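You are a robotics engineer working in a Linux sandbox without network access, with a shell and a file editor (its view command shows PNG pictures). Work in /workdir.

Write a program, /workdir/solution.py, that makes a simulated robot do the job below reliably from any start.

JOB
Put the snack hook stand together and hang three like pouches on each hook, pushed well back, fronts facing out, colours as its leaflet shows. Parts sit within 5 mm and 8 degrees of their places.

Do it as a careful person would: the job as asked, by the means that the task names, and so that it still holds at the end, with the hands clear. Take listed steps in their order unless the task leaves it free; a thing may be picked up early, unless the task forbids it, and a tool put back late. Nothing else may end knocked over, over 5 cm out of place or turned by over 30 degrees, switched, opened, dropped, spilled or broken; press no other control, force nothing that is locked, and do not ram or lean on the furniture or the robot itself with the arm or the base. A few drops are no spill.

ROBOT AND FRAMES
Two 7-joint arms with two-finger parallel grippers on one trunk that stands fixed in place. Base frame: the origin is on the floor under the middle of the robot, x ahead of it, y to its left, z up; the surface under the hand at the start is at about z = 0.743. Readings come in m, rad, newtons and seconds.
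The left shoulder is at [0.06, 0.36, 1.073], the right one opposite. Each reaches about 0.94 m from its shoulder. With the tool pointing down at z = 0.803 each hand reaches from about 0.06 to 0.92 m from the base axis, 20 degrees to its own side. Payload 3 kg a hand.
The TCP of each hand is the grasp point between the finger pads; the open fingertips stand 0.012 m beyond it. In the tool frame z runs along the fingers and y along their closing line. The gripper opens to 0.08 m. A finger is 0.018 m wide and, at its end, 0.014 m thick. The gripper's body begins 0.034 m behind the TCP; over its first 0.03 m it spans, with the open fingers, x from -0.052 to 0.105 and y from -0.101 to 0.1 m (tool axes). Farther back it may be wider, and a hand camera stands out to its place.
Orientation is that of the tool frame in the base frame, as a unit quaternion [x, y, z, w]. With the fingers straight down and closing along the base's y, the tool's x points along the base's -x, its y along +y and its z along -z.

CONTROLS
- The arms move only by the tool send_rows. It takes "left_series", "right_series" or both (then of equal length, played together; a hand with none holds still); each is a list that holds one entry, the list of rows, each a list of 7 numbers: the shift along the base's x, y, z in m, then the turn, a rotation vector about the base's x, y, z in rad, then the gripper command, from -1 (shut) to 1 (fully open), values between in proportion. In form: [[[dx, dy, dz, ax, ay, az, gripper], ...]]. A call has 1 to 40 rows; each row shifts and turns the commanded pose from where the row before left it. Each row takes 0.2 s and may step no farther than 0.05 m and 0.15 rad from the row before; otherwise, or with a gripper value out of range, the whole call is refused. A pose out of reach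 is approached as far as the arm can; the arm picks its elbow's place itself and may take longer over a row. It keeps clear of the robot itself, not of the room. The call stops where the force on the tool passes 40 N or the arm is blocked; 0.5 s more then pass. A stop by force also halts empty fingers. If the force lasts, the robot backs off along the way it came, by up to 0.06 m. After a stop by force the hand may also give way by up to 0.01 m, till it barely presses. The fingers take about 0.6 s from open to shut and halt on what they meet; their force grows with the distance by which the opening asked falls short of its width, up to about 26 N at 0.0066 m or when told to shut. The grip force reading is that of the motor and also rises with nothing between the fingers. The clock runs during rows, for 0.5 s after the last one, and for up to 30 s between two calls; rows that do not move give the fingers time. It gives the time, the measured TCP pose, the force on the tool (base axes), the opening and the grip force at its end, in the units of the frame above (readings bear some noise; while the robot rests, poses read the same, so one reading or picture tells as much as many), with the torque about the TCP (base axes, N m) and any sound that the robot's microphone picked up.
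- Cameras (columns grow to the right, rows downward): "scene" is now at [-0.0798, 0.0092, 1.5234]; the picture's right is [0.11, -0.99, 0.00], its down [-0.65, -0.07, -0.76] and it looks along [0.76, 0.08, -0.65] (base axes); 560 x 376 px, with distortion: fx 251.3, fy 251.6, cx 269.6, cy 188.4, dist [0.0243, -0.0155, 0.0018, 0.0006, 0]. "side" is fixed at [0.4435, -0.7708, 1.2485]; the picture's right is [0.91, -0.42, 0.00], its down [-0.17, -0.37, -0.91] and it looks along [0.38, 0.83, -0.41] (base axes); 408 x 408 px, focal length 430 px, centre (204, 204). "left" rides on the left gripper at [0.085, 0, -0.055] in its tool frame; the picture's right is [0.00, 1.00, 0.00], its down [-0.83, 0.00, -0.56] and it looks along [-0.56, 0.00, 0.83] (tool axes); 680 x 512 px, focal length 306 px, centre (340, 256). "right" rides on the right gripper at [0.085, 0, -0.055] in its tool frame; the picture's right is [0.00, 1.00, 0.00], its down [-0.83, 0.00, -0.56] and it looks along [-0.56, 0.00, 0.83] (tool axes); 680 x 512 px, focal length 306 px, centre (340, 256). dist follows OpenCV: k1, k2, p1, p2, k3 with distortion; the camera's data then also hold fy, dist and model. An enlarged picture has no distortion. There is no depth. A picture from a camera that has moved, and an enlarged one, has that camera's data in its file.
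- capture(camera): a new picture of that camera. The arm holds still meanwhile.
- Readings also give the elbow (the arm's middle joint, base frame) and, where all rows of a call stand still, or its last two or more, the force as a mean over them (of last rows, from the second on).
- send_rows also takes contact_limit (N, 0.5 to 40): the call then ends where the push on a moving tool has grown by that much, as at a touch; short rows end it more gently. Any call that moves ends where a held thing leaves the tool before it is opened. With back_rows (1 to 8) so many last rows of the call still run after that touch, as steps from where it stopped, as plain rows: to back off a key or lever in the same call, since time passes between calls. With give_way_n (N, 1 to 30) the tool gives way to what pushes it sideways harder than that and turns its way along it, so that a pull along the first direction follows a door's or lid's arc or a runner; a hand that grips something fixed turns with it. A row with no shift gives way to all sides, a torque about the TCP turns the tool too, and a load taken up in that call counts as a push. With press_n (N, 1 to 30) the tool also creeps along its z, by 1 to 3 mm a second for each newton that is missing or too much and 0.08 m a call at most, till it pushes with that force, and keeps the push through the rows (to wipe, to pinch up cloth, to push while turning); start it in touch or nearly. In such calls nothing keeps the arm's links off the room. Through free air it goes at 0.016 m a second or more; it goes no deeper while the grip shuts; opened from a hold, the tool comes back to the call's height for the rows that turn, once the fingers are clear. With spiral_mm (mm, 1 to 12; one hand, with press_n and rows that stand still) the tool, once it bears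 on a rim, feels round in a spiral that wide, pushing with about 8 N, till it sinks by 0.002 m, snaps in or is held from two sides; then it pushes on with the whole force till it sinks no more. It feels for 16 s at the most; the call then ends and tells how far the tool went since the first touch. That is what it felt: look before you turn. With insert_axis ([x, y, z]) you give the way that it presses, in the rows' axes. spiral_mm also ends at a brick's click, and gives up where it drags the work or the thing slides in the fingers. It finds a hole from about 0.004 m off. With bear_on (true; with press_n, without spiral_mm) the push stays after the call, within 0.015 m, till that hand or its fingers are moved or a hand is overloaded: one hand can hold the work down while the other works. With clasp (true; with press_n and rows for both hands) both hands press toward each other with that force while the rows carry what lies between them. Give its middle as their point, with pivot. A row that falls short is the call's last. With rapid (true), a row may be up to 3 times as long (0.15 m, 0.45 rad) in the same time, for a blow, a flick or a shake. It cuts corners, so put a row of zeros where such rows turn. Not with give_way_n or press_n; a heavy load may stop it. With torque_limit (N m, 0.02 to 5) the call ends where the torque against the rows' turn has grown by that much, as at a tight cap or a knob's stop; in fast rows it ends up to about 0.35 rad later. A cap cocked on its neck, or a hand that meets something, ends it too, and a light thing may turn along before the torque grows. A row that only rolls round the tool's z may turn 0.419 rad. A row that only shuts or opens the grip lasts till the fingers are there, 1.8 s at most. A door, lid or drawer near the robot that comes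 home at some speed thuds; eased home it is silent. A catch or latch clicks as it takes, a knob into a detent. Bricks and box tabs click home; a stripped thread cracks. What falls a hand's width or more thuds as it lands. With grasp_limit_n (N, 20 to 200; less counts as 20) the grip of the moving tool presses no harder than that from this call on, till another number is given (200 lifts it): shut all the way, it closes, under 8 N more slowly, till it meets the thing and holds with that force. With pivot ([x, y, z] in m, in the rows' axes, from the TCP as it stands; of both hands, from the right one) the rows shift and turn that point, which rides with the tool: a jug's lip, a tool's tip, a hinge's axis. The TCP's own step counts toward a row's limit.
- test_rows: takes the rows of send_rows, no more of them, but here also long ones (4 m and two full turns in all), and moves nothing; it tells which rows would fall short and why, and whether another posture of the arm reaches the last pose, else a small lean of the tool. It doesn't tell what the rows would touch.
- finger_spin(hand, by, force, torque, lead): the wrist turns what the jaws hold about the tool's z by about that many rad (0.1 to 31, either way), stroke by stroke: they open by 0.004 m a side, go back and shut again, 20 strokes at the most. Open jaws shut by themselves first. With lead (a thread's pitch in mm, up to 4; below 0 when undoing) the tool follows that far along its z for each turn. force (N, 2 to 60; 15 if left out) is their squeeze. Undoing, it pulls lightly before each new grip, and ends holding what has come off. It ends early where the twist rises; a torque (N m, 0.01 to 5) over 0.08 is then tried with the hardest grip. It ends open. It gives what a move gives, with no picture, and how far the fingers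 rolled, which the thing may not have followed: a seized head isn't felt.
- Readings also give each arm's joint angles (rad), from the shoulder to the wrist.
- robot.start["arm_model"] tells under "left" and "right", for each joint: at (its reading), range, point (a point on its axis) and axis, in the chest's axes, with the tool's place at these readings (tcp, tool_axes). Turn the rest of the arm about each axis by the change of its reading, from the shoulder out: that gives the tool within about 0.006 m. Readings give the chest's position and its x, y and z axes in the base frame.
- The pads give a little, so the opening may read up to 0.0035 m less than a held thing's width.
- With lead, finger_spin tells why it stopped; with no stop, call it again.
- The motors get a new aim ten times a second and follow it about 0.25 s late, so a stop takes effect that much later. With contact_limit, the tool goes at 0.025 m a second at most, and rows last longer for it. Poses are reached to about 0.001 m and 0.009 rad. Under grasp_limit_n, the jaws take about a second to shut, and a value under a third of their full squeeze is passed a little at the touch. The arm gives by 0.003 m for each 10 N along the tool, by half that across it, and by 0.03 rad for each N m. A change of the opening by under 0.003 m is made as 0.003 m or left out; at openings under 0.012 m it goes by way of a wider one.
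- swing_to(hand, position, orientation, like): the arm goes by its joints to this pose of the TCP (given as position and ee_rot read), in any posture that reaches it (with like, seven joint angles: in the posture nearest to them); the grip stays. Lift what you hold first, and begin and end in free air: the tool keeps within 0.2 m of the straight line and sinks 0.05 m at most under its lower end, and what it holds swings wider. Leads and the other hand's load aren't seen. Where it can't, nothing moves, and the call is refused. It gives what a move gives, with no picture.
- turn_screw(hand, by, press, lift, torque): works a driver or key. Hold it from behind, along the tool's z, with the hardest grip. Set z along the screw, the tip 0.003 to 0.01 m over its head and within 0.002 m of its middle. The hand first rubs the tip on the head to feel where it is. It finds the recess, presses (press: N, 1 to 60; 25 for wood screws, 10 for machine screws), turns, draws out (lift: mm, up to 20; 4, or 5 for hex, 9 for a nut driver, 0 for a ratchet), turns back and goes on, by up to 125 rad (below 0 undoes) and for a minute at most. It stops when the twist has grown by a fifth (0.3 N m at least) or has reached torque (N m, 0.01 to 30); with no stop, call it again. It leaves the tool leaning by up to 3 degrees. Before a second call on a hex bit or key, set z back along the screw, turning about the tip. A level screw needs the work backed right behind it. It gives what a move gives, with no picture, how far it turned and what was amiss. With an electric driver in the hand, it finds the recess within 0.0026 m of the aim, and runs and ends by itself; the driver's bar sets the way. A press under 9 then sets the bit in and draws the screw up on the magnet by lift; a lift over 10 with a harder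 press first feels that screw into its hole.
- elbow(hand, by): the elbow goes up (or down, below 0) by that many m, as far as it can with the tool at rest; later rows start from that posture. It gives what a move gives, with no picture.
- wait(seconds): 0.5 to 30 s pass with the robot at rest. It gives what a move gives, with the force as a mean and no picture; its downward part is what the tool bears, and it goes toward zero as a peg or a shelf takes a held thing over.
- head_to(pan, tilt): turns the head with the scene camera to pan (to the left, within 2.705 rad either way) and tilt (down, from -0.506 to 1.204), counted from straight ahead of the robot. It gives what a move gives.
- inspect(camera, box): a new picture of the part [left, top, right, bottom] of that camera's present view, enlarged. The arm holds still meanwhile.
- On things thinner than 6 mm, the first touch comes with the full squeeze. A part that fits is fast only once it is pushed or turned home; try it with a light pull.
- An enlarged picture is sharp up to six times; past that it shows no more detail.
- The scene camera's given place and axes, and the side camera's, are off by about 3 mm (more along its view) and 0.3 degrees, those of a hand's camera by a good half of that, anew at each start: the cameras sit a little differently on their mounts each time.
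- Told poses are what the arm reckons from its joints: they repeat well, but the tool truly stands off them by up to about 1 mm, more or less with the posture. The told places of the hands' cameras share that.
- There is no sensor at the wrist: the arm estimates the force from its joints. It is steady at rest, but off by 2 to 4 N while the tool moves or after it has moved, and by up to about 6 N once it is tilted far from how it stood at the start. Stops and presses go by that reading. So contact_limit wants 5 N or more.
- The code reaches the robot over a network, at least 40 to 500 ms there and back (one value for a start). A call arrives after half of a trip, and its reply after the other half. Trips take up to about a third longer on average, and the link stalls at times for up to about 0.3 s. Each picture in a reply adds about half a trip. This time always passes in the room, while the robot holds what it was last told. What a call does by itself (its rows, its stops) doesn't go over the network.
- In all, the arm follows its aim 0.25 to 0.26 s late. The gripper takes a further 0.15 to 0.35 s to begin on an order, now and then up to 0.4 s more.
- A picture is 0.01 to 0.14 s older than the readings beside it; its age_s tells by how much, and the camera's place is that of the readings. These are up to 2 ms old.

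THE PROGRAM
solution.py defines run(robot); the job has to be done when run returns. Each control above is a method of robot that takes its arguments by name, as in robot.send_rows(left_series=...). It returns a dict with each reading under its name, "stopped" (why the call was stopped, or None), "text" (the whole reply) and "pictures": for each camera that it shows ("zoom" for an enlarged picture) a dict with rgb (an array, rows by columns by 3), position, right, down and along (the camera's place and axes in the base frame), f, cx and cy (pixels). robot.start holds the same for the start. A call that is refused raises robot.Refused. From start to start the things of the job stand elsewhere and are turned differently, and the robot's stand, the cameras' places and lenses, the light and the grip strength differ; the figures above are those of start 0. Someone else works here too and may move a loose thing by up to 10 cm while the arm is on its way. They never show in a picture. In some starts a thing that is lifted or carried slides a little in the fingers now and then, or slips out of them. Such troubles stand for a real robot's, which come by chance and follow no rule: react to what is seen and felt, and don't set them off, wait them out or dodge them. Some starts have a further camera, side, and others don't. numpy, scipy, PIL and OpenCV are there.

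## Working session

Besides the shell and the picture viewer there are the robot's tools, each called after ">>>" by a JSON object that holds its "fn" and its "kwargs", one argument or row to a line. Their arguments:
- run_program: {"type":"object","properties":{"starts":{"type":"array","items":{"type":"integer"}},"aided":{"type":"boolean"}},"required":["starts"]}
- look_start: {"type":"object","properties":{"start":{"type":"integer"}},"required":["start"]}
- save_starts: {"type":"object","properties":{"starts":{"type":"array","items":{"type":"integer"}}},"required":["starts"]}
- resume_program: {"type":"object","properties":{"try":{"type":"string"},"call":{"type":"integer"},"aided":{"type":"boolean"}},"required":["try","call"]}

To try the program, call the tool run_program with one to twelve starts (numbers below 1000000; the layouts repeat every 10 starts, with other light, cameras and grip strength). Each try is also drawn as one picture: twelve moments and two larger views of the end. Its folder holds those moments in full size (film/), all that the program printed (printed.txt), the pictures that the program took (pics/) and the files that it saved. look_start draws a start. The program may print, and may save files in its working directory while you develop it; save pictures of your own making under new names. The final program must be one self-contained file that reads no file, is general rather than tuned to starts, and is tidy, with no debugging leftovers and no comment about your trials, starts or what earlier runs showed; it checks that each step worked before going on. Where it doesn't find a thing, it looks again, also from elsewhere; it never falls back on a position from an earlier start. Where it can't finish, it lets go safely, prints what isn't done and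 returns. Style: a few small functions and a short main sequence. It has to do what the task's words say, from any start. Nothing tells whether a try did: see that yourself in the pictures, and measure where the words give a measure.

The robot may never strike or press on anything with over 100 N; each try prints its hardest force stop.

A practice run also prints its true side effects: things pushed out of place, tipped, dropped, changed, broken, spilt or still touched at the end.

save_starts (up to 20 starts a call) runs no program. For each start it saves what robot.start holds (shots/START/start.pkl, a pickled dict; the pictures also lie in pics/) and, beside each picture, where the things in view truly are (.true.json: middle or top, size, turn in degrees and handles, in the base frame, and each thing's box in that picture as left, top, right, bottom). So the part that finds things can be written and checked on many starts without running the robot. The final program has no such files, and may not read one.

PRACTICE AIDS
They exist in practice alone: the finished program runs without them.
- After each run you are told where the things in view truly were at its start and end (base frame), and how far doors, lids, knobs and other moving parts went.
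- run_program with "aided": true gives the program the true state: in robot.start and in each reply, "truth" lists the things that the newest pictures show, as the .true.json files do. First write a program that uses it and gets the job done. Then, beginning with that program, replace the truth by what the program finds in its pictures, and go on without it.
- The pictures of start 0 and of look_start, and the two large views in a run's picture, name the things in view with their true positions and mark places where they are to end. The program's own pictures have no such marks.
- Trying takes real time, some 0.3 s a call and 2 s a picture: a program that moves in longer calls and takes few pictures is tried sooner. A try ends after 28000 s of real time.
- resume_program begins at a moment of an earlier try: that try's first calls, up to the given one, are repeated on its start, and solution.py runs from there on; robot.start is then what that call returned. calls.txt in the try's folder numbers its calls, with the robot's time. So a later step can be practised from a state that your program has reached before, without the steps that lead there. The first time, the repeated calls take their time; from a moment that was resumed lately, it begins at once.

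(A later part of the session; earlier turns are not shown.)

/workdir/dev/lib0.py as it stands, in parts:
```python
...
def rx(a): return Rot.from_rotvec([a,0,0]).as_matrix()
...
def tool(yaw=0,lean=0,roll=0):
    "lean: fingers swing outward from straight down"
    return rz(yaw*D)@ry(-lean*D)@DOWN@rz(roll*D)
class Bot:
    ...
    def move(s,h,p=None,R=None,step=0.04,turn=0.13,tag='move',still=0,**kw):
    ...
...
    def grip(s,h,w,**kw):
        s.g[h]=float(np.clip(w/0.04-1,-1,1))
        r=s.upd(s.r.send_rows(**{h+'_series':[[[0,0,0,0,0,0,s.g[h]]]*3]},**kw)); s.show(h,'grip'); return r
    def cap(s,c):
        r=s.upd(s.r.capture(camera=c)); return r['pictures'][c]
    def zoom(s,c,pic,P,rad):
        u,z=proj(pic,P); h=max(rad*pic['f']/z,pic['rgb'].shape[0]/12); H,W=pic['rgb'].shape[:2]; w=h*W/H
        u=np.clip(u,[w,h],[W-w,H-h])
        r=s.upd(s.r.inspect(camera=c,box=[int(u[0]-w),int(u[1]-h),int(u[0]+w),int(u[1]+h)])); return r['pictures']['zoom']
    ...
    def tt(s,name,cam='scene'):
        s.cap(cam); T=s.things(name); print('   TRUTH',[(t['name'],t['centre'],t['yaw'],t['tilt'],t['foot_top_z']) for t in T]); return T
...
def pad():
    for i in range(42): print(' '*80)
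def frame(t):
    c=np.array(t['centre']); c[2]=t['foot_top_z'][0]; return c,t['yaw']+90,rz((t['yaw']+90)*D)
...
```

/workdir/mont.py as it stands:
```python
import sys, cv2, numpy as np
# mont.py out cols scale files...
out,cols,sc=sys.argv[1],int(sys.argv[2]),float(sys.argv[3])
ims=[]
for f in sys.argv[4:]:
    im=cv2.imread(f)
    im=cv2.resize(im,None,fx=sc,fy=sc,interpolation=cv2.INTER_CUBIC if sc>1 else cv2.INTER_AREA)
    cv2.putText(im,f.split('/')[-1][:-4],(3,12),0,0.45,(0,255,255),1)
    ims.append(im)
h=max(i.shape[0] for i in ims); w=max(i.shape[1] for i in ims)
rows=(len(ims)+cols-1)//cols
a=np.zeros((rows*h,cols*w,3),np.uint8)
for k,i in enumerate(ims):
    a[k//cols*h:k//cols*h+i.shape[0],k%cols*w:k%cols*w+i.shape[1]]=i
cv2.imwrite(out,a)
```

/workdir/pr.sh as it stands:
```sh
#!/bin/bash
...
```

```bash
cd /workdir; ./pr.sh | grep -E 'STOP|TRUTH|grip.* w 0.0[01]|reach' | sed 's/ T \[[^]]*\]//'
```

```text
   TRUTH [('hook stand base', [0.662, 0.139, 0.757], -90.0, 0, [0.738, 0.776])]
   TRUTH [('hook stand base', [0.603, 0.136, 0.757], -86.0, 0, [0.738, 0.776])]
grip t 88.6 left p [0.7152, 0.5488, 0.9343] F [-1.2, 1.4, 0.3] w 0.016 29.6   
move t 99.5 left p [0.6619, 0.0045, 0.9303] F [-0.4, 2.6, 0.2] w 0.016 29.5 STOP stopped in row 14 (left hand): touch
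   TRUTH [('square upright', [0.734, 0.606, 0.85], -108.0, 0, [0.75, 0.95]), ('square upright', [0.662, 0.004, 0.846], -86.0, 1, [0.746, 0.946])]
grip t 111.5 left p [0.7343, 0.606, 0.9343] F [-2.1, -1.0, -0.4] w 0.016 29.9   
move t 121.5 left p [0.6433, 0.2742, 0.9302] F [-3.0, -0.4, 0.1] w 0.016 29.8 STOP stopped in row 14 (left hand): touch
   TRUTH [('square upright', [0.643, 0.274, 0.846], -86.0, 0, [0.746, 0.946]), ('square upright', [0.663, 0.005, 0.846], -86.0, 0, [0.746, 0.946])]
grip t 135.1 left p [0.8467, 0.4767, 0.7602] F [-0.5, -0.9, 0.2] w 0.0048 30.0   
move t 146.7 left p [0.6547, 0.1383, 0.9442] F [-2.6, 0.3, 0.7] w 0.0048 30.2 STOP stopped in row 13 (left hand): touch
   TRUTH [('cross bar', [0.653, 0.139, 0.938], -86.0, 0, [0.922, 0.954])]
grip t 156.3 left p [0.7399, 0.3616, 0.7954] F [-1.8, 0.2, 0.5] w 0.0107 30.1 STOP stopped in row 1 (left hand): the arm was blocked (forearm on something outside); the commanded pose is now the measured one {'the left forearm leant on something, up to 41 N': '', 'hardest pres
   TRUTH [('display hook', [0.675, 0.455, 0.771], -81.0, 2, [0.755, 0.787]), ('display hook', [0.682, 0.405, 0.771], -81.0, 2, [0.755, 0.787]), ('display hook', [0.69, 0.357, 1.011], -82.0, 0, [0.997, 1.026])]
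move t 166.8 left p [0.6645, 0.0572, 0.9842] F [-1.9, 0.0, 0.2] w 0.0107 30.3 STOP stopped in row 6 (left hand): touch
   TRUTH [('display hook', [0.675, 0.455, 0.771], -81.0, 2, [0.755, 0.787]), ('display hook', [0.682, 0.405, 0.771], -81.0, 2, [0.755, 0.787]), ('display hook', [0.614, 0.056, 0.962], -86.0, 0, [0.948, 0.976])]
   TRUTH [('display hook', [0.675, 0.455, 0.771], -81.0, 2, [0.755, 0.787]), ('display hook', [0.682, 0.405, 0.771], -81.0, 2, [0.755, 0.787]), ('display hook', [0.689, 0.049, 0.749], -86.0, 166, [0.722, 0.776])]
grip t 178.3 left p [0.7261, 0.4114, 0.7855] F [-1.9, 1.1, 0.6] w 0.0113 29.3   {'hardest press of base, trunk or arm so far': '40 N', 'stops so far': 1}
   TRUTH [('display hook', [0.671, 0.456, 0.771], -83.0, 2, [0.755, 0.787]), ('display hook', [0.676, 0.406, 1.012], -82.0, 1, [0.998, 1.027]), ('display hook', [0.689, 0.049, 0.749], -86.0, 166, [0.722, 0.776])]
move t 190.6 left p [0.6531, 0.1387, 0.9502] F [-2.4, -0.3, -0.7] w 0.0113 29.9 STOP stopped in row 14 (left hand): touch
   TRUTH [('display hook', [0.671, 0.456, 0.771], -83.0, 2, [0.755, 0.787]), ('display hook', [0.603, 0.136, 0.937], -86.0, 1, [0.923, 0.952]), ('display hook', [0.689, 0.049, 0.749], -86.0, 166, [0.722, 0.776])]
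   TRUTH [('display hook', [0.671, 0.456, 0.771], -83.0, 2, [0.755, 0.787]), ('display hook', [0.603, 0.136, 0.936], -86.0, 2, [0.92, 0.952]), ('display hook', [0.689, 0.049, 0.749], -86.0, 166, [0.722, 0.776])]
grip t 201.9 left p [0.7192, 0.4617, 0.7841] F [-0.8, 0.0, -0.6] w 0.0113 29.9   {'hardest press of base, trunk or arm so far': '40 N', 'stops so far': 1}
   TRUTH [('display hook', [0.67, 0.455, 1.013], -82.0, 0, [0.999, 1.027]), ('display hook', [0.603, 0.136, 0.936], -86.0, 2, [0.92, 0.952]), ('display hook', [0.689, 0.049, 0.749], -86.0, 166, [0.722, 0.776])]
move t 214.2 left p [0.6478, 0.2191, 0.9489] F [-1.9, 1.0, -1.7] w 0.0113 29.7 STOP stopped in row 14 (left hand): touch
   TRUTH [('display hook', [0.598, 0.215, 0.938], -86.0, 0, [0.924, 0.952]), ('display hook', [0.603, 0.136, 0.936], -86.0, 2, [0.92, 0.952]), ('display hook', [0.689, 0.049, 0.749], -86.0, 166, [0.722, 0.776])]
   TRUTH [('display hook', [0.597, 0.215, 0.936], -86.0, 2, [0.92, 0.952]), ('display hook', [0.603, 0.136, 0.936], -86.0, 2, [0.92, 0.952]), ('display hook', [0.689, 0.049, 0.749], -86.0, 166, [0.722, 0.776])]
```

```bash
cd /workdir; grep -n -B6 -A4 'forearm on something' runs/010_start4/printed.txt | cut -c1-420 | head -30; ls runs/010_start4/pics/*.png | tr '\n' ' '; ls runs/010_start4/film
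```

```text
42-grip t 148.5 left p [0.6538, 0.1383, 0.9442] q [0.682, 0.731, -0.001, -0.001] F [-2.1, -0.1, -0.2] T [0.01, -0.25, -0.12] w 0.0298 0.0 J [-0.094, 0.445, 0.496, 1.861, -0.264, 0.904, -0.974]   
43-move t 149.6 left p [0.6537, 0.1389, 1.0044] q [0.682, 0.731, -0.001, -0.001] F [-2.1, 0.8, -2.1] T [-0.2, -0.25, -0.08] w 0.0298 0.1 J [-0.112, 0.361, 0.522, 1.813, -0.208, 1.025, -1.011]   
44-   TRUTH [('cross bar', [0.653, 0.139, 0.938], -86.0, 0, [0.922, 0.954])]
45-move t 151.9 left p [0.7342, 0.3627, 1.0246] q [0.659, 0.752, -0.003, 0.0] F [-3.3, -0.5, -1.3] T [-0.05, -0.42, -0.1] w 0.0298 0.0 J [-0.328, 0.456, 0.387, 1.595, -0.18, 1.133, -1.335]   
46-move t 153.8 left p [0.7343, 0.362, 0.8144] q [0.659, 0.752, -0.002, 0.0] F [1.3, 2.4, -0.3] T [-0.18, 0.13, -0.01] w 0.0298 0.0 J [-0.267, 0.752, 0.297, 1.686, -0.295, 0.75, -1.265]   
47-move t 155.4 left p [0.7385, 0.3614, 0.7935] q [0.658, 0.753, 0.003, 0.005] F [-1.2, 1.4, -1.3] T [-0.08, -0.1, -0.05] w 0.0298 0.0 J [-0.255, 0.801, 0.283, 1.663, -0.309, 0.71, -1.257]   {'the left forearm leant on something, up to 39 N': '', 'hardest press of base, trunk or arm so far': '38 N'}
48:grip t 156.3 left p [0.7399, 0.3616, 0.7954] q [0.657, 0.754, 0.007, 0.006] F [-1.8, 0.2, 0.5] T [0.05, -0.07, -0.11] w 0.0107 30.1 J [-0.253, 0.798, 0.281, 1.667, -0.312, 0.705, -1.251] STOP stopped in row 1 (left hand): the arm was blocked (forearm on something outside); the commanded pose is now the measured one {'the left forearm leant on something, up to 41 N': '', 'hardest press of base, trunk or arm so far'
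49-move t 158.2 left p [0.7389, 0.3617, 0.8334] q [0.657, 0.753, 0.005, 0.004] F [0.0, 0.9, -3.1] T [-0.07, -0.03, -0.07] w 0.0107 30.2 J [-0.269, 0.721, 0.302, 1.689, -0.29, 0.761, -1.264]   {'the left forearm leant on something, up to 7 N': '', 'hardest press of base, trunk or arm so far': '40 N', 'stops so far': 1}
50-move t 160.1 left p [0.7395, 0.3617, 1.033] q [0.657, 0.753, 0.005, 0.004] F [0.6, 0.0, -1.3] T [-0.08, 0.05, -0.11] w 0.0107 30.2 J [-0.309, 0.45, 0.372, 1.58, -0.176, 1.131, -1.333]   {'hardest press of base, trunk or arm so far': '40 N', 'stops so far': 1}
51-   TRUTH [('display hook', [0.675, 0.455, 0.771], -81.0, 2, [0.755, 0.787]), ('display hook', [0.682, 0.405, 0.771], -81.0, 2, [0.755, 0.787]), ('display hook', [0.69, 0.357, 1.011], -82.0, 0, [0.997, 1.026])]
52-move t 162.8 left p [0.6637, 0.0577, 1.0166] q [0.683, 0.731, 0.006, 0.005] F [-2.7, 0.3, -1.2] T [-0.09, -0.32, -0.06] w 0.0107 30.4 J [0.065, 0.471, 0.482, 1.62, -0.25, 1.098, -0.89]   {'hardest press of base, trunk or arm so far': '40 N', 'stops so far': 1}
runs/010_start4/pics/059_scene.png runs/010_start4/pics/064_left.png runs/010_start4/pics/082_left.png runs/010_start4/pics/095_left.png runs/010_start4/pics/114_scene.png runs/010_start4/pics/122_left.png runs/010_start4/pics/125_left.png runs/010_start4/pics/126_zoom.png runs/010_start4/pics/129_left.png runs/010_start4/pics/132_left.png runs/010_start4/pics/140_left.png runs/010_start4/pics/144_left.png runs/010_start4/pics/145_zoom.png runs/010_start4/pics/147_left.png runs/010_start4/pics/150_left.png runs/010_start4/pics/158_left.png runs/010_start4/pics/162_left.png runs/010_start4/pics/163_zoom.png runs/010_start4/pics/165_left.png runs/010_start4/pics/168_left.png 00_0s.png
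01_19s.png
02_36s.png
03_56s.png
04_71s.png
05_89s.png
06_100s.png
07_124s.png
08_147s.png
09_167s.png
10_197s.png
11_221s.png
```

```bash
cd /workdir; r=runs/010_start4/pics; python3 mont.py v/a.png 3 0.75 $r/125_left.png $r/126_zoom.png $r/145_zoom.png $r/163_zoom.png $r/150_left.png $r/095_left.png
cat > dev/e7.py <<'E'
def run(robot):
    b=Bot(robot); h='right'
    b.move(h,[0.5,-0.5,1.1],tool(90))
    b.tt('base'); T=list(b.truth)
    g=lambda n:[t for t in T if n in t['name']]
    bc,by,Rr=frame(g('bar')[0]); z0=bc[2]-0.184
    peas=sorted(g('pea snack'),key=lambda t:t['centre'][0]); haws=sorted(g('haw'),key=lambda t:t['centre'][0])
    for i in range(3):
      for t,s,name,off,lean in ((peas[i],1,'pea snack',-0.021,0),(haws[i],0,'haw',-0.021,10)):
        pc,py,Rp=frame(t)
        hole=pc+[0,0,0.1]; o=np.array([0,off,0.008])
        G=rx(lean*D)@tool(90)
        P=hole+Rp@o; R=Rp@G
        b.grip(h,0.02)
        b.move(h,P+[0,0,0.14],R); b.move(h,P+[0,0,0.03],R); b.move(h,P,R,step=0.01); b.grip(h,0)
        b.rel(h,[0,0,0.04],step=0.01); b.rel(h,[0,0,0.1])
        R=Rr@G; tip=bc+Rr@[-0.1055,s*0.08,0.029-0.022]
        P=tip+Rr@o
        b.move(h,P+Rr@[-0.04,-0.25,0.05],R); b.move(h,P+Rr@[-0.04,0,0],R); b.move(h,P+Rr@[-0.012,0,0],R,step=0.01); b.tt(name,h)
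        if i==0: b.zoom(h,b.cap(h),tip,0.04)
        b.move(h,P,R,step=0.003)
        b.move(h,P+Rr@[0.013,0,-0.0045],R,step=0.003)
        d=0.1055-(0.0255,0.048,0.0705)[i]
        b.move(h,P+Rr@[d,0,-0.005+0.03*(d-0.013)],R,step=0.006); 
        b.rel(h,[0,0,-0.003],step=0.003);b.tt(name,h)
        b.grip(h,0.012); b.rel(h,[0,0,0.05],step=0.008); b.tt(name,h)
    b.move(h,[0.5,-0.5,1.1],tool(90)); b.tt('pouch'); b.tt('display')
    pad()
E
cat dev/lib0.py dev/e7.py > solution.py; tail -1 runs/010_start4/calls.txt
```

```text
140 221.0 s send_rows
```

View /workdir/v/a.png

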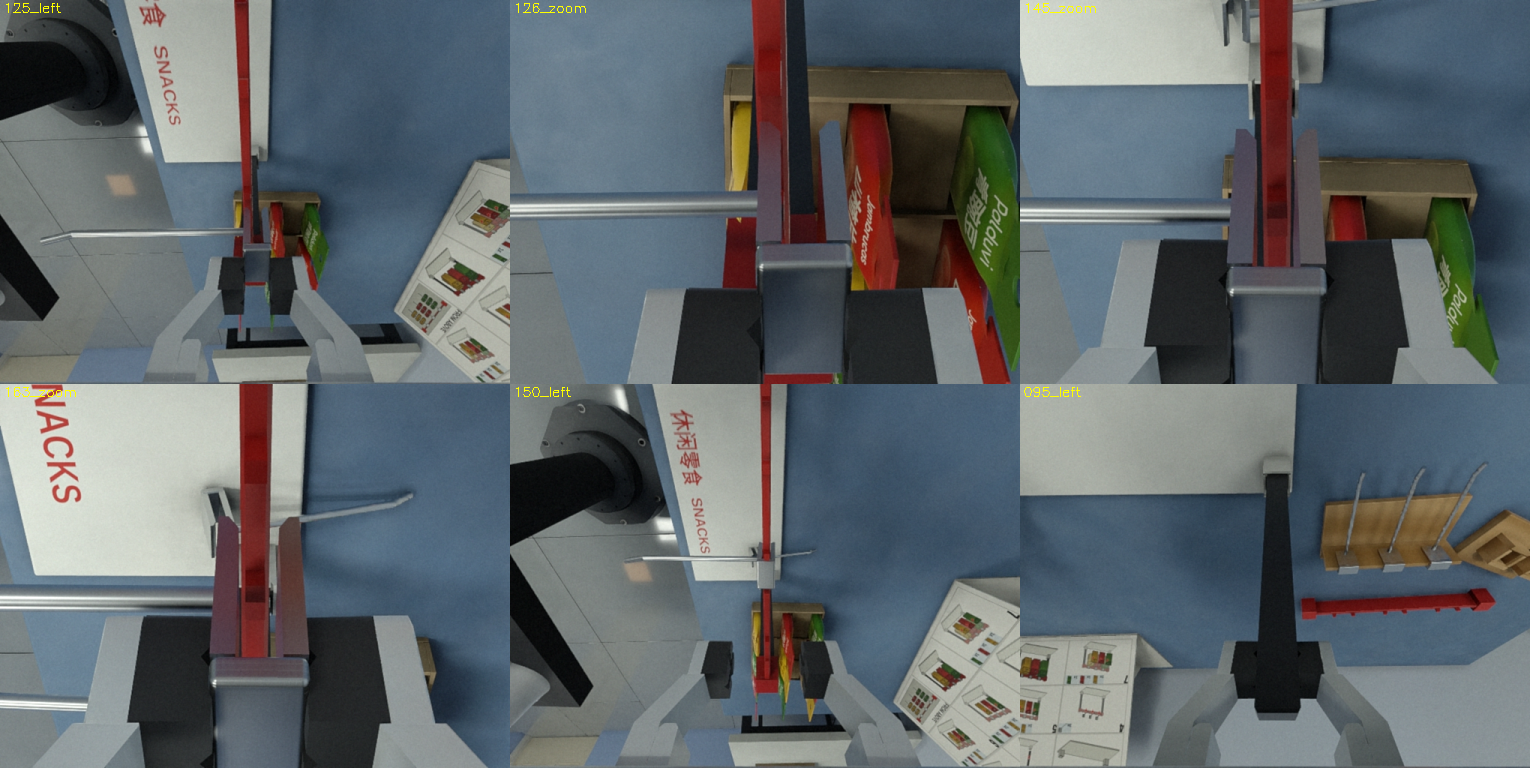

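>>> {"fn": "resume_program", "kwargs": {
  "try": "010_start4",
  "call": 140,
  "aided": true
}}

```text
start 4: the program ran to its end; ended at 409 s after 123 calls; force stops 0; side effects: none; picture: runs/011_start4/film.png
truly, at the start (base frame, m): hook stand base middle [0.808, 0.138, 0.757], turned -90.0 degrees; square upright middle [0.734, 0.606, 0.85], turned -108.0 degrees; square upright middle [0.715, 0.549, 0.85], turned -108.0 degrees; cross bar middle [0.846, 0.477, 0.754], turned -81.0 degrees; display hook middle [0.67, 0.455, 0.771], turned -82.0 degrees; pea snack pouch middle [0.657, -0.177, 0.799], turned -88.0 degrees; pea snack pouch middle [0.715, -0.248, 0.799], turned -88.0 degrees; pea snack pouch middle [0.765, -0.101, 0.799], turned -88.0 degrees; display hook middle [0.677, 0.405, 0.771], turned -82.0 degrees; haw sweet pouch middle [0.66, -0.25, 0.799], turned -88.0 degrees; haw sweet pouch middle [0.71, -0.102, 0.799], turned -88.0 degrees; haw sweet pouch middle [0.767, -0.173, 0.799], turned -88.0 degrees; display hook middle [0.684, 0.356, 0.771], turned -82.0 degrees; peanut snack pouch middle [0.655, -0.104, 0.799], turned -88.0 degrees; peanut snack pouch middle [0.712, -0.175, 0.799], turned -88.0 degrees; peanut snack pouch middle [0.77, -0.246, 0.799], turned -88.0 degrees
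truly, at the end (base frame, m): hook stand base middle [0.603, 0.136, 0.757], turned -86.0 degrees; square upright middle [0.64, 0.274, 0.846], turned -86.0 degrees; square upright middle [0.66, 0.005, 0.846], turned -86.0 degrees; cross bar middle [0.647, 0.139, 0.938], turned -86.0 degrees; display hook middle [0.591, 0.215, 0.932], turned -86.0 degrees; pea snack pouch middle [0.616, 0.216, 0.88], turned -68.0 degrees; pea snack pouch middle [0.595, 0.215, 0.878], turned -78.0 degrees; pea snack pouch middle [0.572, 0.214, 0.875], turned -86.0 degrees; display hook middle [0.598, 0.135, 0.932], turned -86.0 degrees; haw sweet pouch middle [0.621, 0.136, 0.88], turned -72.0 degrees; haw sweet pouch middle [0.602, 0.134, 0.878], turned -70.0 degrees; haw sweet pouch middle [0.578, 0.134, 0.875], turned -86.0 degrees; display hook middle [0.689, 0.049, 0.749], turned -86.0 degrees; peanut snack pouch middle [0.653, -0.104, 0.799], turned -87.0 degrees; peanut snack pouch middle [0.711, -0.175, 0.799], turned -87.0 degrees; peanut snack pouch middle [0.769, -0.246, 0.799], turned -87.0 degrees
```

```bash
cd /workdir; ./pr.sh "" 700 | grep -E 'STOP|TRUTH|grip.* w 0.00|reach|leant' | sed 's/ T \[[^]]*\]//; s/{.hardest.*//; s/ snack pouch//g; s/ sweet pouch//g'; ls $(ls -d runs/* | tail -1)/pics/*.png | tr '\n' ' '
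```

```text
   TRUTH [('hook stand base', [0.603, 0.136, 0.757], -86.0, 0, [0.738, 0.776])]
grip t 235.3 right p [0.6566, -0.1981, 0.8506] F [-0.8, 1.6, -1.8] w 0.0017 30.6   
   TRUTH [('pea', [0.527, 0.211, 0.886], -86.0, 0, [0.829, 0.943]), ('pea', [0.714, -0.248, 0.799], -88.0, 0, [0.742, 0.856]), ('pea', [0.765, -0.101, 0.799], -88.0, 0, [0.742, 0.856])]
   TRUTH [('pea', [0.62, 0.218, 0.882], -86.0, 0, [0.825, 0.939]), ('pea', [0.714, -0.248, 0.799], -88.0, 0, [0.742, 0.856]), ('pea', [0.765, -0.101, 0.799], -88.0, 0, [0.742, 0.856])]
   TRUTH [('pea', [0.618, 0.218, 0.882], -88.0, 2, [0.824, 0.939]), ('pea', [0.714, -0.248, 0.799], -88.0, 0, [0.742, 0.856]), ('pea', [0.765, -0.101, 0.799], -88.0, 0, [0.742, 0.856])]
grip t 266.7 right p [0.6609, -0.2698, 0.8504] F [-0.4, 1.0, -0.6] w 0.0021 30.5   
   TRUTH [('haw', [0.533, 0.13, 0.885], -86.0, 0, [0.828, 0.942]), ('haw', [0.71, -0.102, 0.799], -88.0, 0, [0.742, 0.856]), ('haw', [0.767, -0.173, 0.799], -88.0, 0, [0.742, 0.856])]
   TRUTH [('haw', [0.625, 0.138, 0.881], -86.0, 0, [0.824, 0.938]), ('haw', [0.71, -0.102, 0.799], -88.0, 0, [0.742, 0.856]), ('haw', [0.767, -0.173, 0.799], -88.0, 0, [0.742, 0.856])]
   TRUTH [('haw', [0.626, 0.138, 0.881], -93.0, 2, [0.823, 0.939]), ('haw', [0.71, -0.102, 0.799], -88.0, 0, [0.742, 0.856]), ('haw', [0.767, -0.173, 0.799], -88.0, 0, [0.742, 0.856])]
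grip t 296.9 right p [0.7162, -0.2681, 0.8496] F [-1.8, 2.9, -0.9] w 0.0021 30.0   
   TRUTH [('pea', [0.618, 0.218, 0.881], -88.0, 2, [0.823, 0.938]), ('pea', [0.528, 0.21, 0.885], -86.0, 0, [0.828, 0.942]), ('pea', [0.765, -0.101, 0.799], -88.0, 0, [0.742, 0.856])]
   TRUTH [('pea', [0.618, 0.217, 0.881], -85.0, 2, [0.823, 0.938]), ('pea', [0.597, 0.216, 0.879], -86.0, 0, [0.822, 0.936]), ('pea', [0.765, -0.101, 0.799], -88.0, 0, [0.742, 0.856])]
   TRUTH [('pea', [0.621, 0.217, 0.881], -68.0, 3, [0.823, 0.939]), ('pea', [0.598, 0.216, 0.879], -86.0, 1, [0.822, 0.936]), ('pea', [0.765, -0.101, 0.799], -88.0, 0, [0.742, 0.856])]
grip t 326.1 right p [0.7108, -0.1218, 0.8495] F [-1.5, 3.0, -0.7] w 0.0021 29.9   
   TRUTH [('haw', [0.626, 0.138, 0.881], -93.0, 2, [0.823, 0.939]), ('haw', [0.534, 0.13, 0.886], -86.0, 0, [0.829, 0.943]), ('haw', [0.767, -0.173, 0.799], -88.0, 0, [0.742, 0.856])]
   TRUTH [('haw', [0.625, 0.138, 0.881], -86.0, 2, [0.823, 0.938]), ('haw', [0.602, 0.136, 0.879], -86.0, 0, [0.822, 0.936]), ('haw', [0.767, -0.173, 0.799], -88.0, 0, [0.742, 0.856])]
   TRUTH [('haw', [0.626, 0.137, 0.881], -72.0, 3, [0.823, 0.939]), ('haw', [0.604, 0.136, 0.879], -86.0, 2, [0.822, 0.936]), ('haw', [0.767, -0.173, 0.799], -88.0, 0, [0.742, 0.856])]
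grip t 354.5 right p [0.7649, -0.1209, 0.8488] F [0.2, 2.2, -1.0] w 0.0021 29.9   
   TRUTH [('pea', [0.621, 0.217, 0.881], -68.0, 3, [0.823, 0.939]), ('pea', [0.597, 0.216, 0.879], -86.0, 1, [0.822, 0.936]), ('pea', [0.527, 0.211, 0.887], -86.0, 0, [0.83, 0.944])]
   TRUTH [('pea', [0.621, 0.217, 0.881], -68.0, 3, [0.823, 0.939]), ('pea', [0.597, 0.216, 0.879], -86.0, 1, [0.822, 0.936]), ('pea', [0.574, 0.214, 0.879], -86.0, 0, [0.822, 0.936])]
   TRUTH [('pea', [0.619, 0.216, 0.881], -68.0, 3, [0.823, 0.939]), ('pea', [0.598, 0.215, 0.879], -78.0, 2, [0.821, 0.936]), ('pea', [0.576, 0.214, 0.877], -86.0, 2, [0.819, 0.934])]
grip t 383.6 right p [0.7677, -0.1932, 0.8487] F [-0.2, 1.7, -1.1] w 0.0021 30.1   
   TRUTH [('haw', [0.625, 0.137, 0.881], -72.0, 3, [0.823, 0.939]), ('haw', [0.603, 0.136, 0.879], -86.0, 2, [0.821, 0.936]), ('haw', [0.533, 0.13, 0.886], -86.0, 0, [0.829, 0.943])]
   TRUTH [('haw', [0.625, 0.137, 0.881], -72.0, 3, [0.823, 0.939]), ('haw', [0.603, 0.136, 0.879], -86.0, 2, [0.821, 0.936]), ('haw', [0.58, 0.134, 0.879], -86.0, 0, [0.821, 0.936])]
   TRUTH [('haw', [0.621, 0.136, 0.88], -72.0, 3, [0.822, 0.938]), ('haw', [0.602, 0.134, 0.878], -70.0, 3, [0.819, 0.936]), ('haw', [0.578, 0.134, 0.875], -86.0, 2, [0.818, 0.932])]
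   TRUTH [('pea', [0.616, 0.216, 0.88], -68.0, 3, [0.822, 0.939]), ('pea', [0.595, 0.215, 0.878], -78.0, 2, [0.82, 0.936]), ('pea', [0.572, 0.214, 0.875], -86.0, 2, [0.818, 0.932]), ('haw', [0.621, 0.136, 0.88], -72.0, 3, [0.822, 0.938]), ('haw', [0.602, 0.134, 0.878], -70.0, 3, [0.819, 0.936]), ('haw', [0.578, 0.134, 0.875], -86.0, 2, [0.818, 0.932]), ('peanut', [0.653, -0.104, 0.799], -87.0, 0, [0.742, 0.856]), ('peanut', [0.711, -0.175, 0.799], -87.0, 0, [0.742, 0.856]), ('peanut', [0.769, -0.246, 0.799], -87.0, 0, [0.742, 0.856])]
   TRUTH [('display hook', [0.591, 0.215, 0.932], -86.0, 7, [0.912, 0.953]), ('display hook', [0.598, 0.135, 0.932], -86.0, 7, [0.912, 0.953]), ('display hook', [0.689, 0.049, 0.749], -86.0, 166, [0.722, 0.776])]
runs/011_start4/pics/174_scene.png runs/011_start4/pics/186_right.png runs/011_start4/pics/187_right.png runs/011_start4/pics/188_zoom.png runs/011_start4/pics/194_right.png runs/011_start4/pics/197_right.png runs/011_start4/pics/209_right.png runs/011_start4/pics/210_right.png runs/011_start4/pics/211_zoom.png runs/011_start4/pics/217_right.png runs/011_start4/pics/220_right.png runs/011_start4/pics/232_right.png runs/011_start4/pics/238_right.png runs/011_start4/pics/241_right.png runs/011_start4/pics/253_right.png runs/011_start4/pics/258_right.png runs/011_start4/pics/261_right.png runs/011_start4/pics/273_right.png runs/011_start4/pics/279_right.png runs/011_start4/pics/282_right.png runs/011_start4/pics/294_right.png runs/011_start4/pics/299_right.png runs/011_start4/pics/302_right.png runs/011_start4/pics/305_scene.png runs/011_start4/pics/306_scene.png 
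```

```bash
cd /workdir && ls && ls dev runs && cat dev/lib0.py && cat dev/geo.py && cat mont.py pr.sh
```

```text
dev
mont.py
pics
pr.sh
runs
shots
solution.py
start0
t1.py
t2.py
t3.py
v
dev:
e1.py
e2.py
e3.py
e4.py
e5.py
e6.py
e7.py
geo.py
lib0.py

runs:
002_start3
003_start8
004_start3
005_start3
006_start8
007_start4
008_start4
009_start4
010_start4
011_start4
import numpy as np, pickle, cv2
from scipy.spatial.transform import Rotation as Rot
np.set_printoptions(precision=4,suppress=True,linewidth=160)
DOWN=np.diag([-1.,1,-1])
def rz(a): return Rot.from_rotvec([0,0,a]).as_matrix()
def ry(a): return Rot.from_rotvec([0,a,0]).as_matrix()
def rx(a): return Rot.from_rotvec([a,0,0]).as_matrix()
D=np.pi/180
def tool(yaw=0,lean=0,roll=0):
    "lean: fingers swing outward from straight down"
    return rz(yaw*D)@ry(-lean*D)@DOWN@rz(roll*D)
class Bot:
    def __init__(s,robot):
        s.r=robot; s.last=robot.start; s.g={h:min(1,robot.start[h+'_grip_width']/0.04-1) if robot.start[h+'_grip_force']<5 else -1 for h in('left','right')}
        s.truth=robot.start.get('truth'); s.cmd={h:s.pose(h) for h in('left','right')}
    def upd(s,r):
        if 'left_position' in r: s.last=r
        if r.get('truth'): s.truth=r['truth']
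        return r
    def pose(s,h): return np.array(s.last[h+'_position']),Rot.from_quat(s.last[h+'_ee_rot']).as_matrix()
    def show(s,h,tag=''):
        r=s.last
        extra={k:v for k,v in r.items() if k not in('text','truth','pictures','t','stopped') and not k.startswith(('left_','right_','chest','head','left joints','right joints'))}
        print(tag,'t',r['t'],h,'p',r[h+'_position'],'q',r[h+'_ee_rot'],'F',r[h+'_force'],'T',r[h+'_wrist_torque'],'w',r[h+'_grip_width'],r[h+'_grip_force'],'J',r[h+'_joint angles'],'STOP' if r['stopped'] else '',r['stopped'] or '',extra or '')
    def move(s,h,p=None,R=None,step=0.04,turn=0.13,tag='move',still=0,**kw):
        p0,R0=s.cmd[h]
        d=np.zeros(3) if p is None else np.array(p)-p0
        a=np.zeros(3) if R is None else Rot.from_matrix(R@R0.T).as_rotvec()
        n=max(1,int(np.ceil(max(np.linalg.norm(d)/step,np.linalg.norm(a)/turn))))
        rows=[[*map(float,d/n),*map(float,a/n),s.g[h]]]*n+[[0,0,0,0,0,0,s.g[h]]]*still
        for i in range(0,len(rows),40):
            r=s.upd(s.r.send_rows(**{h+'_series':[rows[i:i+40]]},**kw))
            if r['stopped']: break
        s.cmd[h]=(p0+d,Rot.from_rotvec(a).as_matrix()@R0)
        if r['stopped'] or 'out of reach' in r['text']: s.cmd[h]=s.pose(h)
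        s.show(h,tag)
        return r
    def sync(s,h): s.cmd[h]=s.pose(h)
    def raw(s,h,rows,tag='raw',**kw):
        r=s.upd(s.r.send_rows(**{h+'_series':[[[*map(float,x),s.g[h]] for x in rows]]},**kw)); s.show(h,tag); return r
    def weigh(s,h): s.upd(s.r.wait(seconds=0.6)); s.show(h,'wait')
    def rel(s,h,d,**kw): return s.move(h,s.cmd[h][0]+d,**kw)
    def grip(s,h,w,**kw):
        s.g[h]=float(np.clip(w/0.04-1,-1,1))
        r=s.upd(s.r.send_rows(**{h+'_series':[[[0,0,0,0,0,0,s.g[h]]]*3]},**kw)); s.show(h,'grip'); return r
    def cap(s,c):
        r=s.upd(s.r.capture(camera=c)); return r['pictures'][c]
    def zoom(s,c,pic,P,rad):
        u,z=proj(pic,P); h=max(rad*pic['f']/z,pic['rgb'].shape[0]/12); H,W=pic['rgb'].shape[:2]; w=h*W/H
        u=np.clip(u,[w,h],[W-w,H-h])
        r=s.upd(s.r.inspect(camera=c,box=[int(u[0]-w),int(u[1]-h),int(u[0]+w),int(u[1]+h)])); return r['pictures']['zoom']
    def look(s,h,P,R,dist):
        "put the hand camera at dist from P, looking at it"
        al=R@np.array([-0.563,0,0.8265]); c=np.array(P)-al*dist
        s.move(h,c-R@np.array([0.085,0,-0.055]),R,tag='look')
        return s.cap(h)
    def tt(s,name,cam='scene'):
        s.cap(cam); T=s.things(name); print('   TRUTH',[(t['name'],t['centre'],t['yaw'],t['tilt'],t['foot_top_z']) for t in T]); return T
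    def things(s,name): return [t for t in s.truth if name in t['name']]
def proj(pic,P):
    d=np.array(P)-pic['position']; z=d@pic['along']
    return np.stack([d@pic['right']/z*pic['f']+pic['cx'],d@pic['down']/z*pic['f']+pic['cy']],-1),z
def pad():
    for i in range(42): print(' '*80)
def frame(t):
    c=np.array(t['centre']); c[2]=t['foot_top_z'][0]; return c,t['yaw']+90,rz((t['yaw']+90)*D)
def slack(h,p,R):
    v=np.array([0.06,0.36 if h=='left' else -0.36,1.073])-(p-0.207*R[:,2]); a=v@R[:,2]
    return 0.719-np.hypot(a,np.sqrt(v@v-a*a)-0.088)
def least_lean(h,p,y,roll=0,lo=0,m=0.012):
    for l in range(lo,46):
        if slack(h,p,tool(y,l,roll))>m: break
    return l
import numpy as np, json, cv2
from scipy.spatial.transform import Rotation as Rot
np.set_printoptions(precision=4,suppress=True,linewidth=160)
def load(f):
    p={k:(np.array(v) if isinstance(v,list) else v) for k,v in json.load(open(f+'.json')).items()}
    p['rgb']=cv2.imread(f+'.png')[:,:,::-1].copy(); return p
def ray(p,u):
    d=p['along']+p['right']*(u[0]-p['cx'])/p['f']+p['down']*(u[1]-p['cy'])/p['f']; return d/np.linalg.norm(d)
def onz(p,u,z):
    d=ray(p,u); return p['position']+d*(z-p['position'][2])/d[2]
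def onplane(p,u,o,n):
    d=ray(p,u); return p['position']+d*((o-p['position'])@n)/(d@n)
def tri(*a):
    A=0;b=0
    for p,u in a:
        d=ray(p,u); M=np.eye(3)-np.outer(d,d); A=A+M; b=b+M@p['position']
    return np.linalg.solve(A,b)
def rz(a): return Rot.from_rotvec([0,0,np.radians(a)]).as_matrix()
import sys, cv2, numpy as np
# mont.py out cols scale files...
out,cols,sc=sys.argv[1],int(sys.argv[2]),float(sys.argv[3])
ims=[]
for f in sys.argv[4:]:
    im=cv2.imread(f)
    im=cv2.resize(im,None,fx=sc,fy=sc,interpolation=cv2.INTER_CUBIC if sc>1 else cv2.INTER_AREA)
    cv2.putText(im,f.split('/')[-1][:-4],(3,12),0,0.45,(0,255,255),1)
    ims.append(im)
h=max(i.shape[0] for i in ims); w=max(i.shape[1] for i in ims)
rows=(len(ims)+cols-1)//cols
a=np.zeros((rows*h,cols*w,3),np.uint8)
for k,i in enumerate(ims):
    a[k//cols*h:k//cols*h+i.shape[0],k%cols*w:k%cols*w+i.shape[1]]=i
cv2.imwrite(out,a)
#!/bin/bash
r=${1:-$(ls -d runs/* | tail -1)}; cat $r/printed.txt | sed 's/ J \[[^]]*\]//; s/ q \[[^]]*\]//' | grep -v "^ *$" | sed "s/{.stopped.*//; s/the force on the tool changed by as much.*/touch/" | cut -c1-${2:-300}
```

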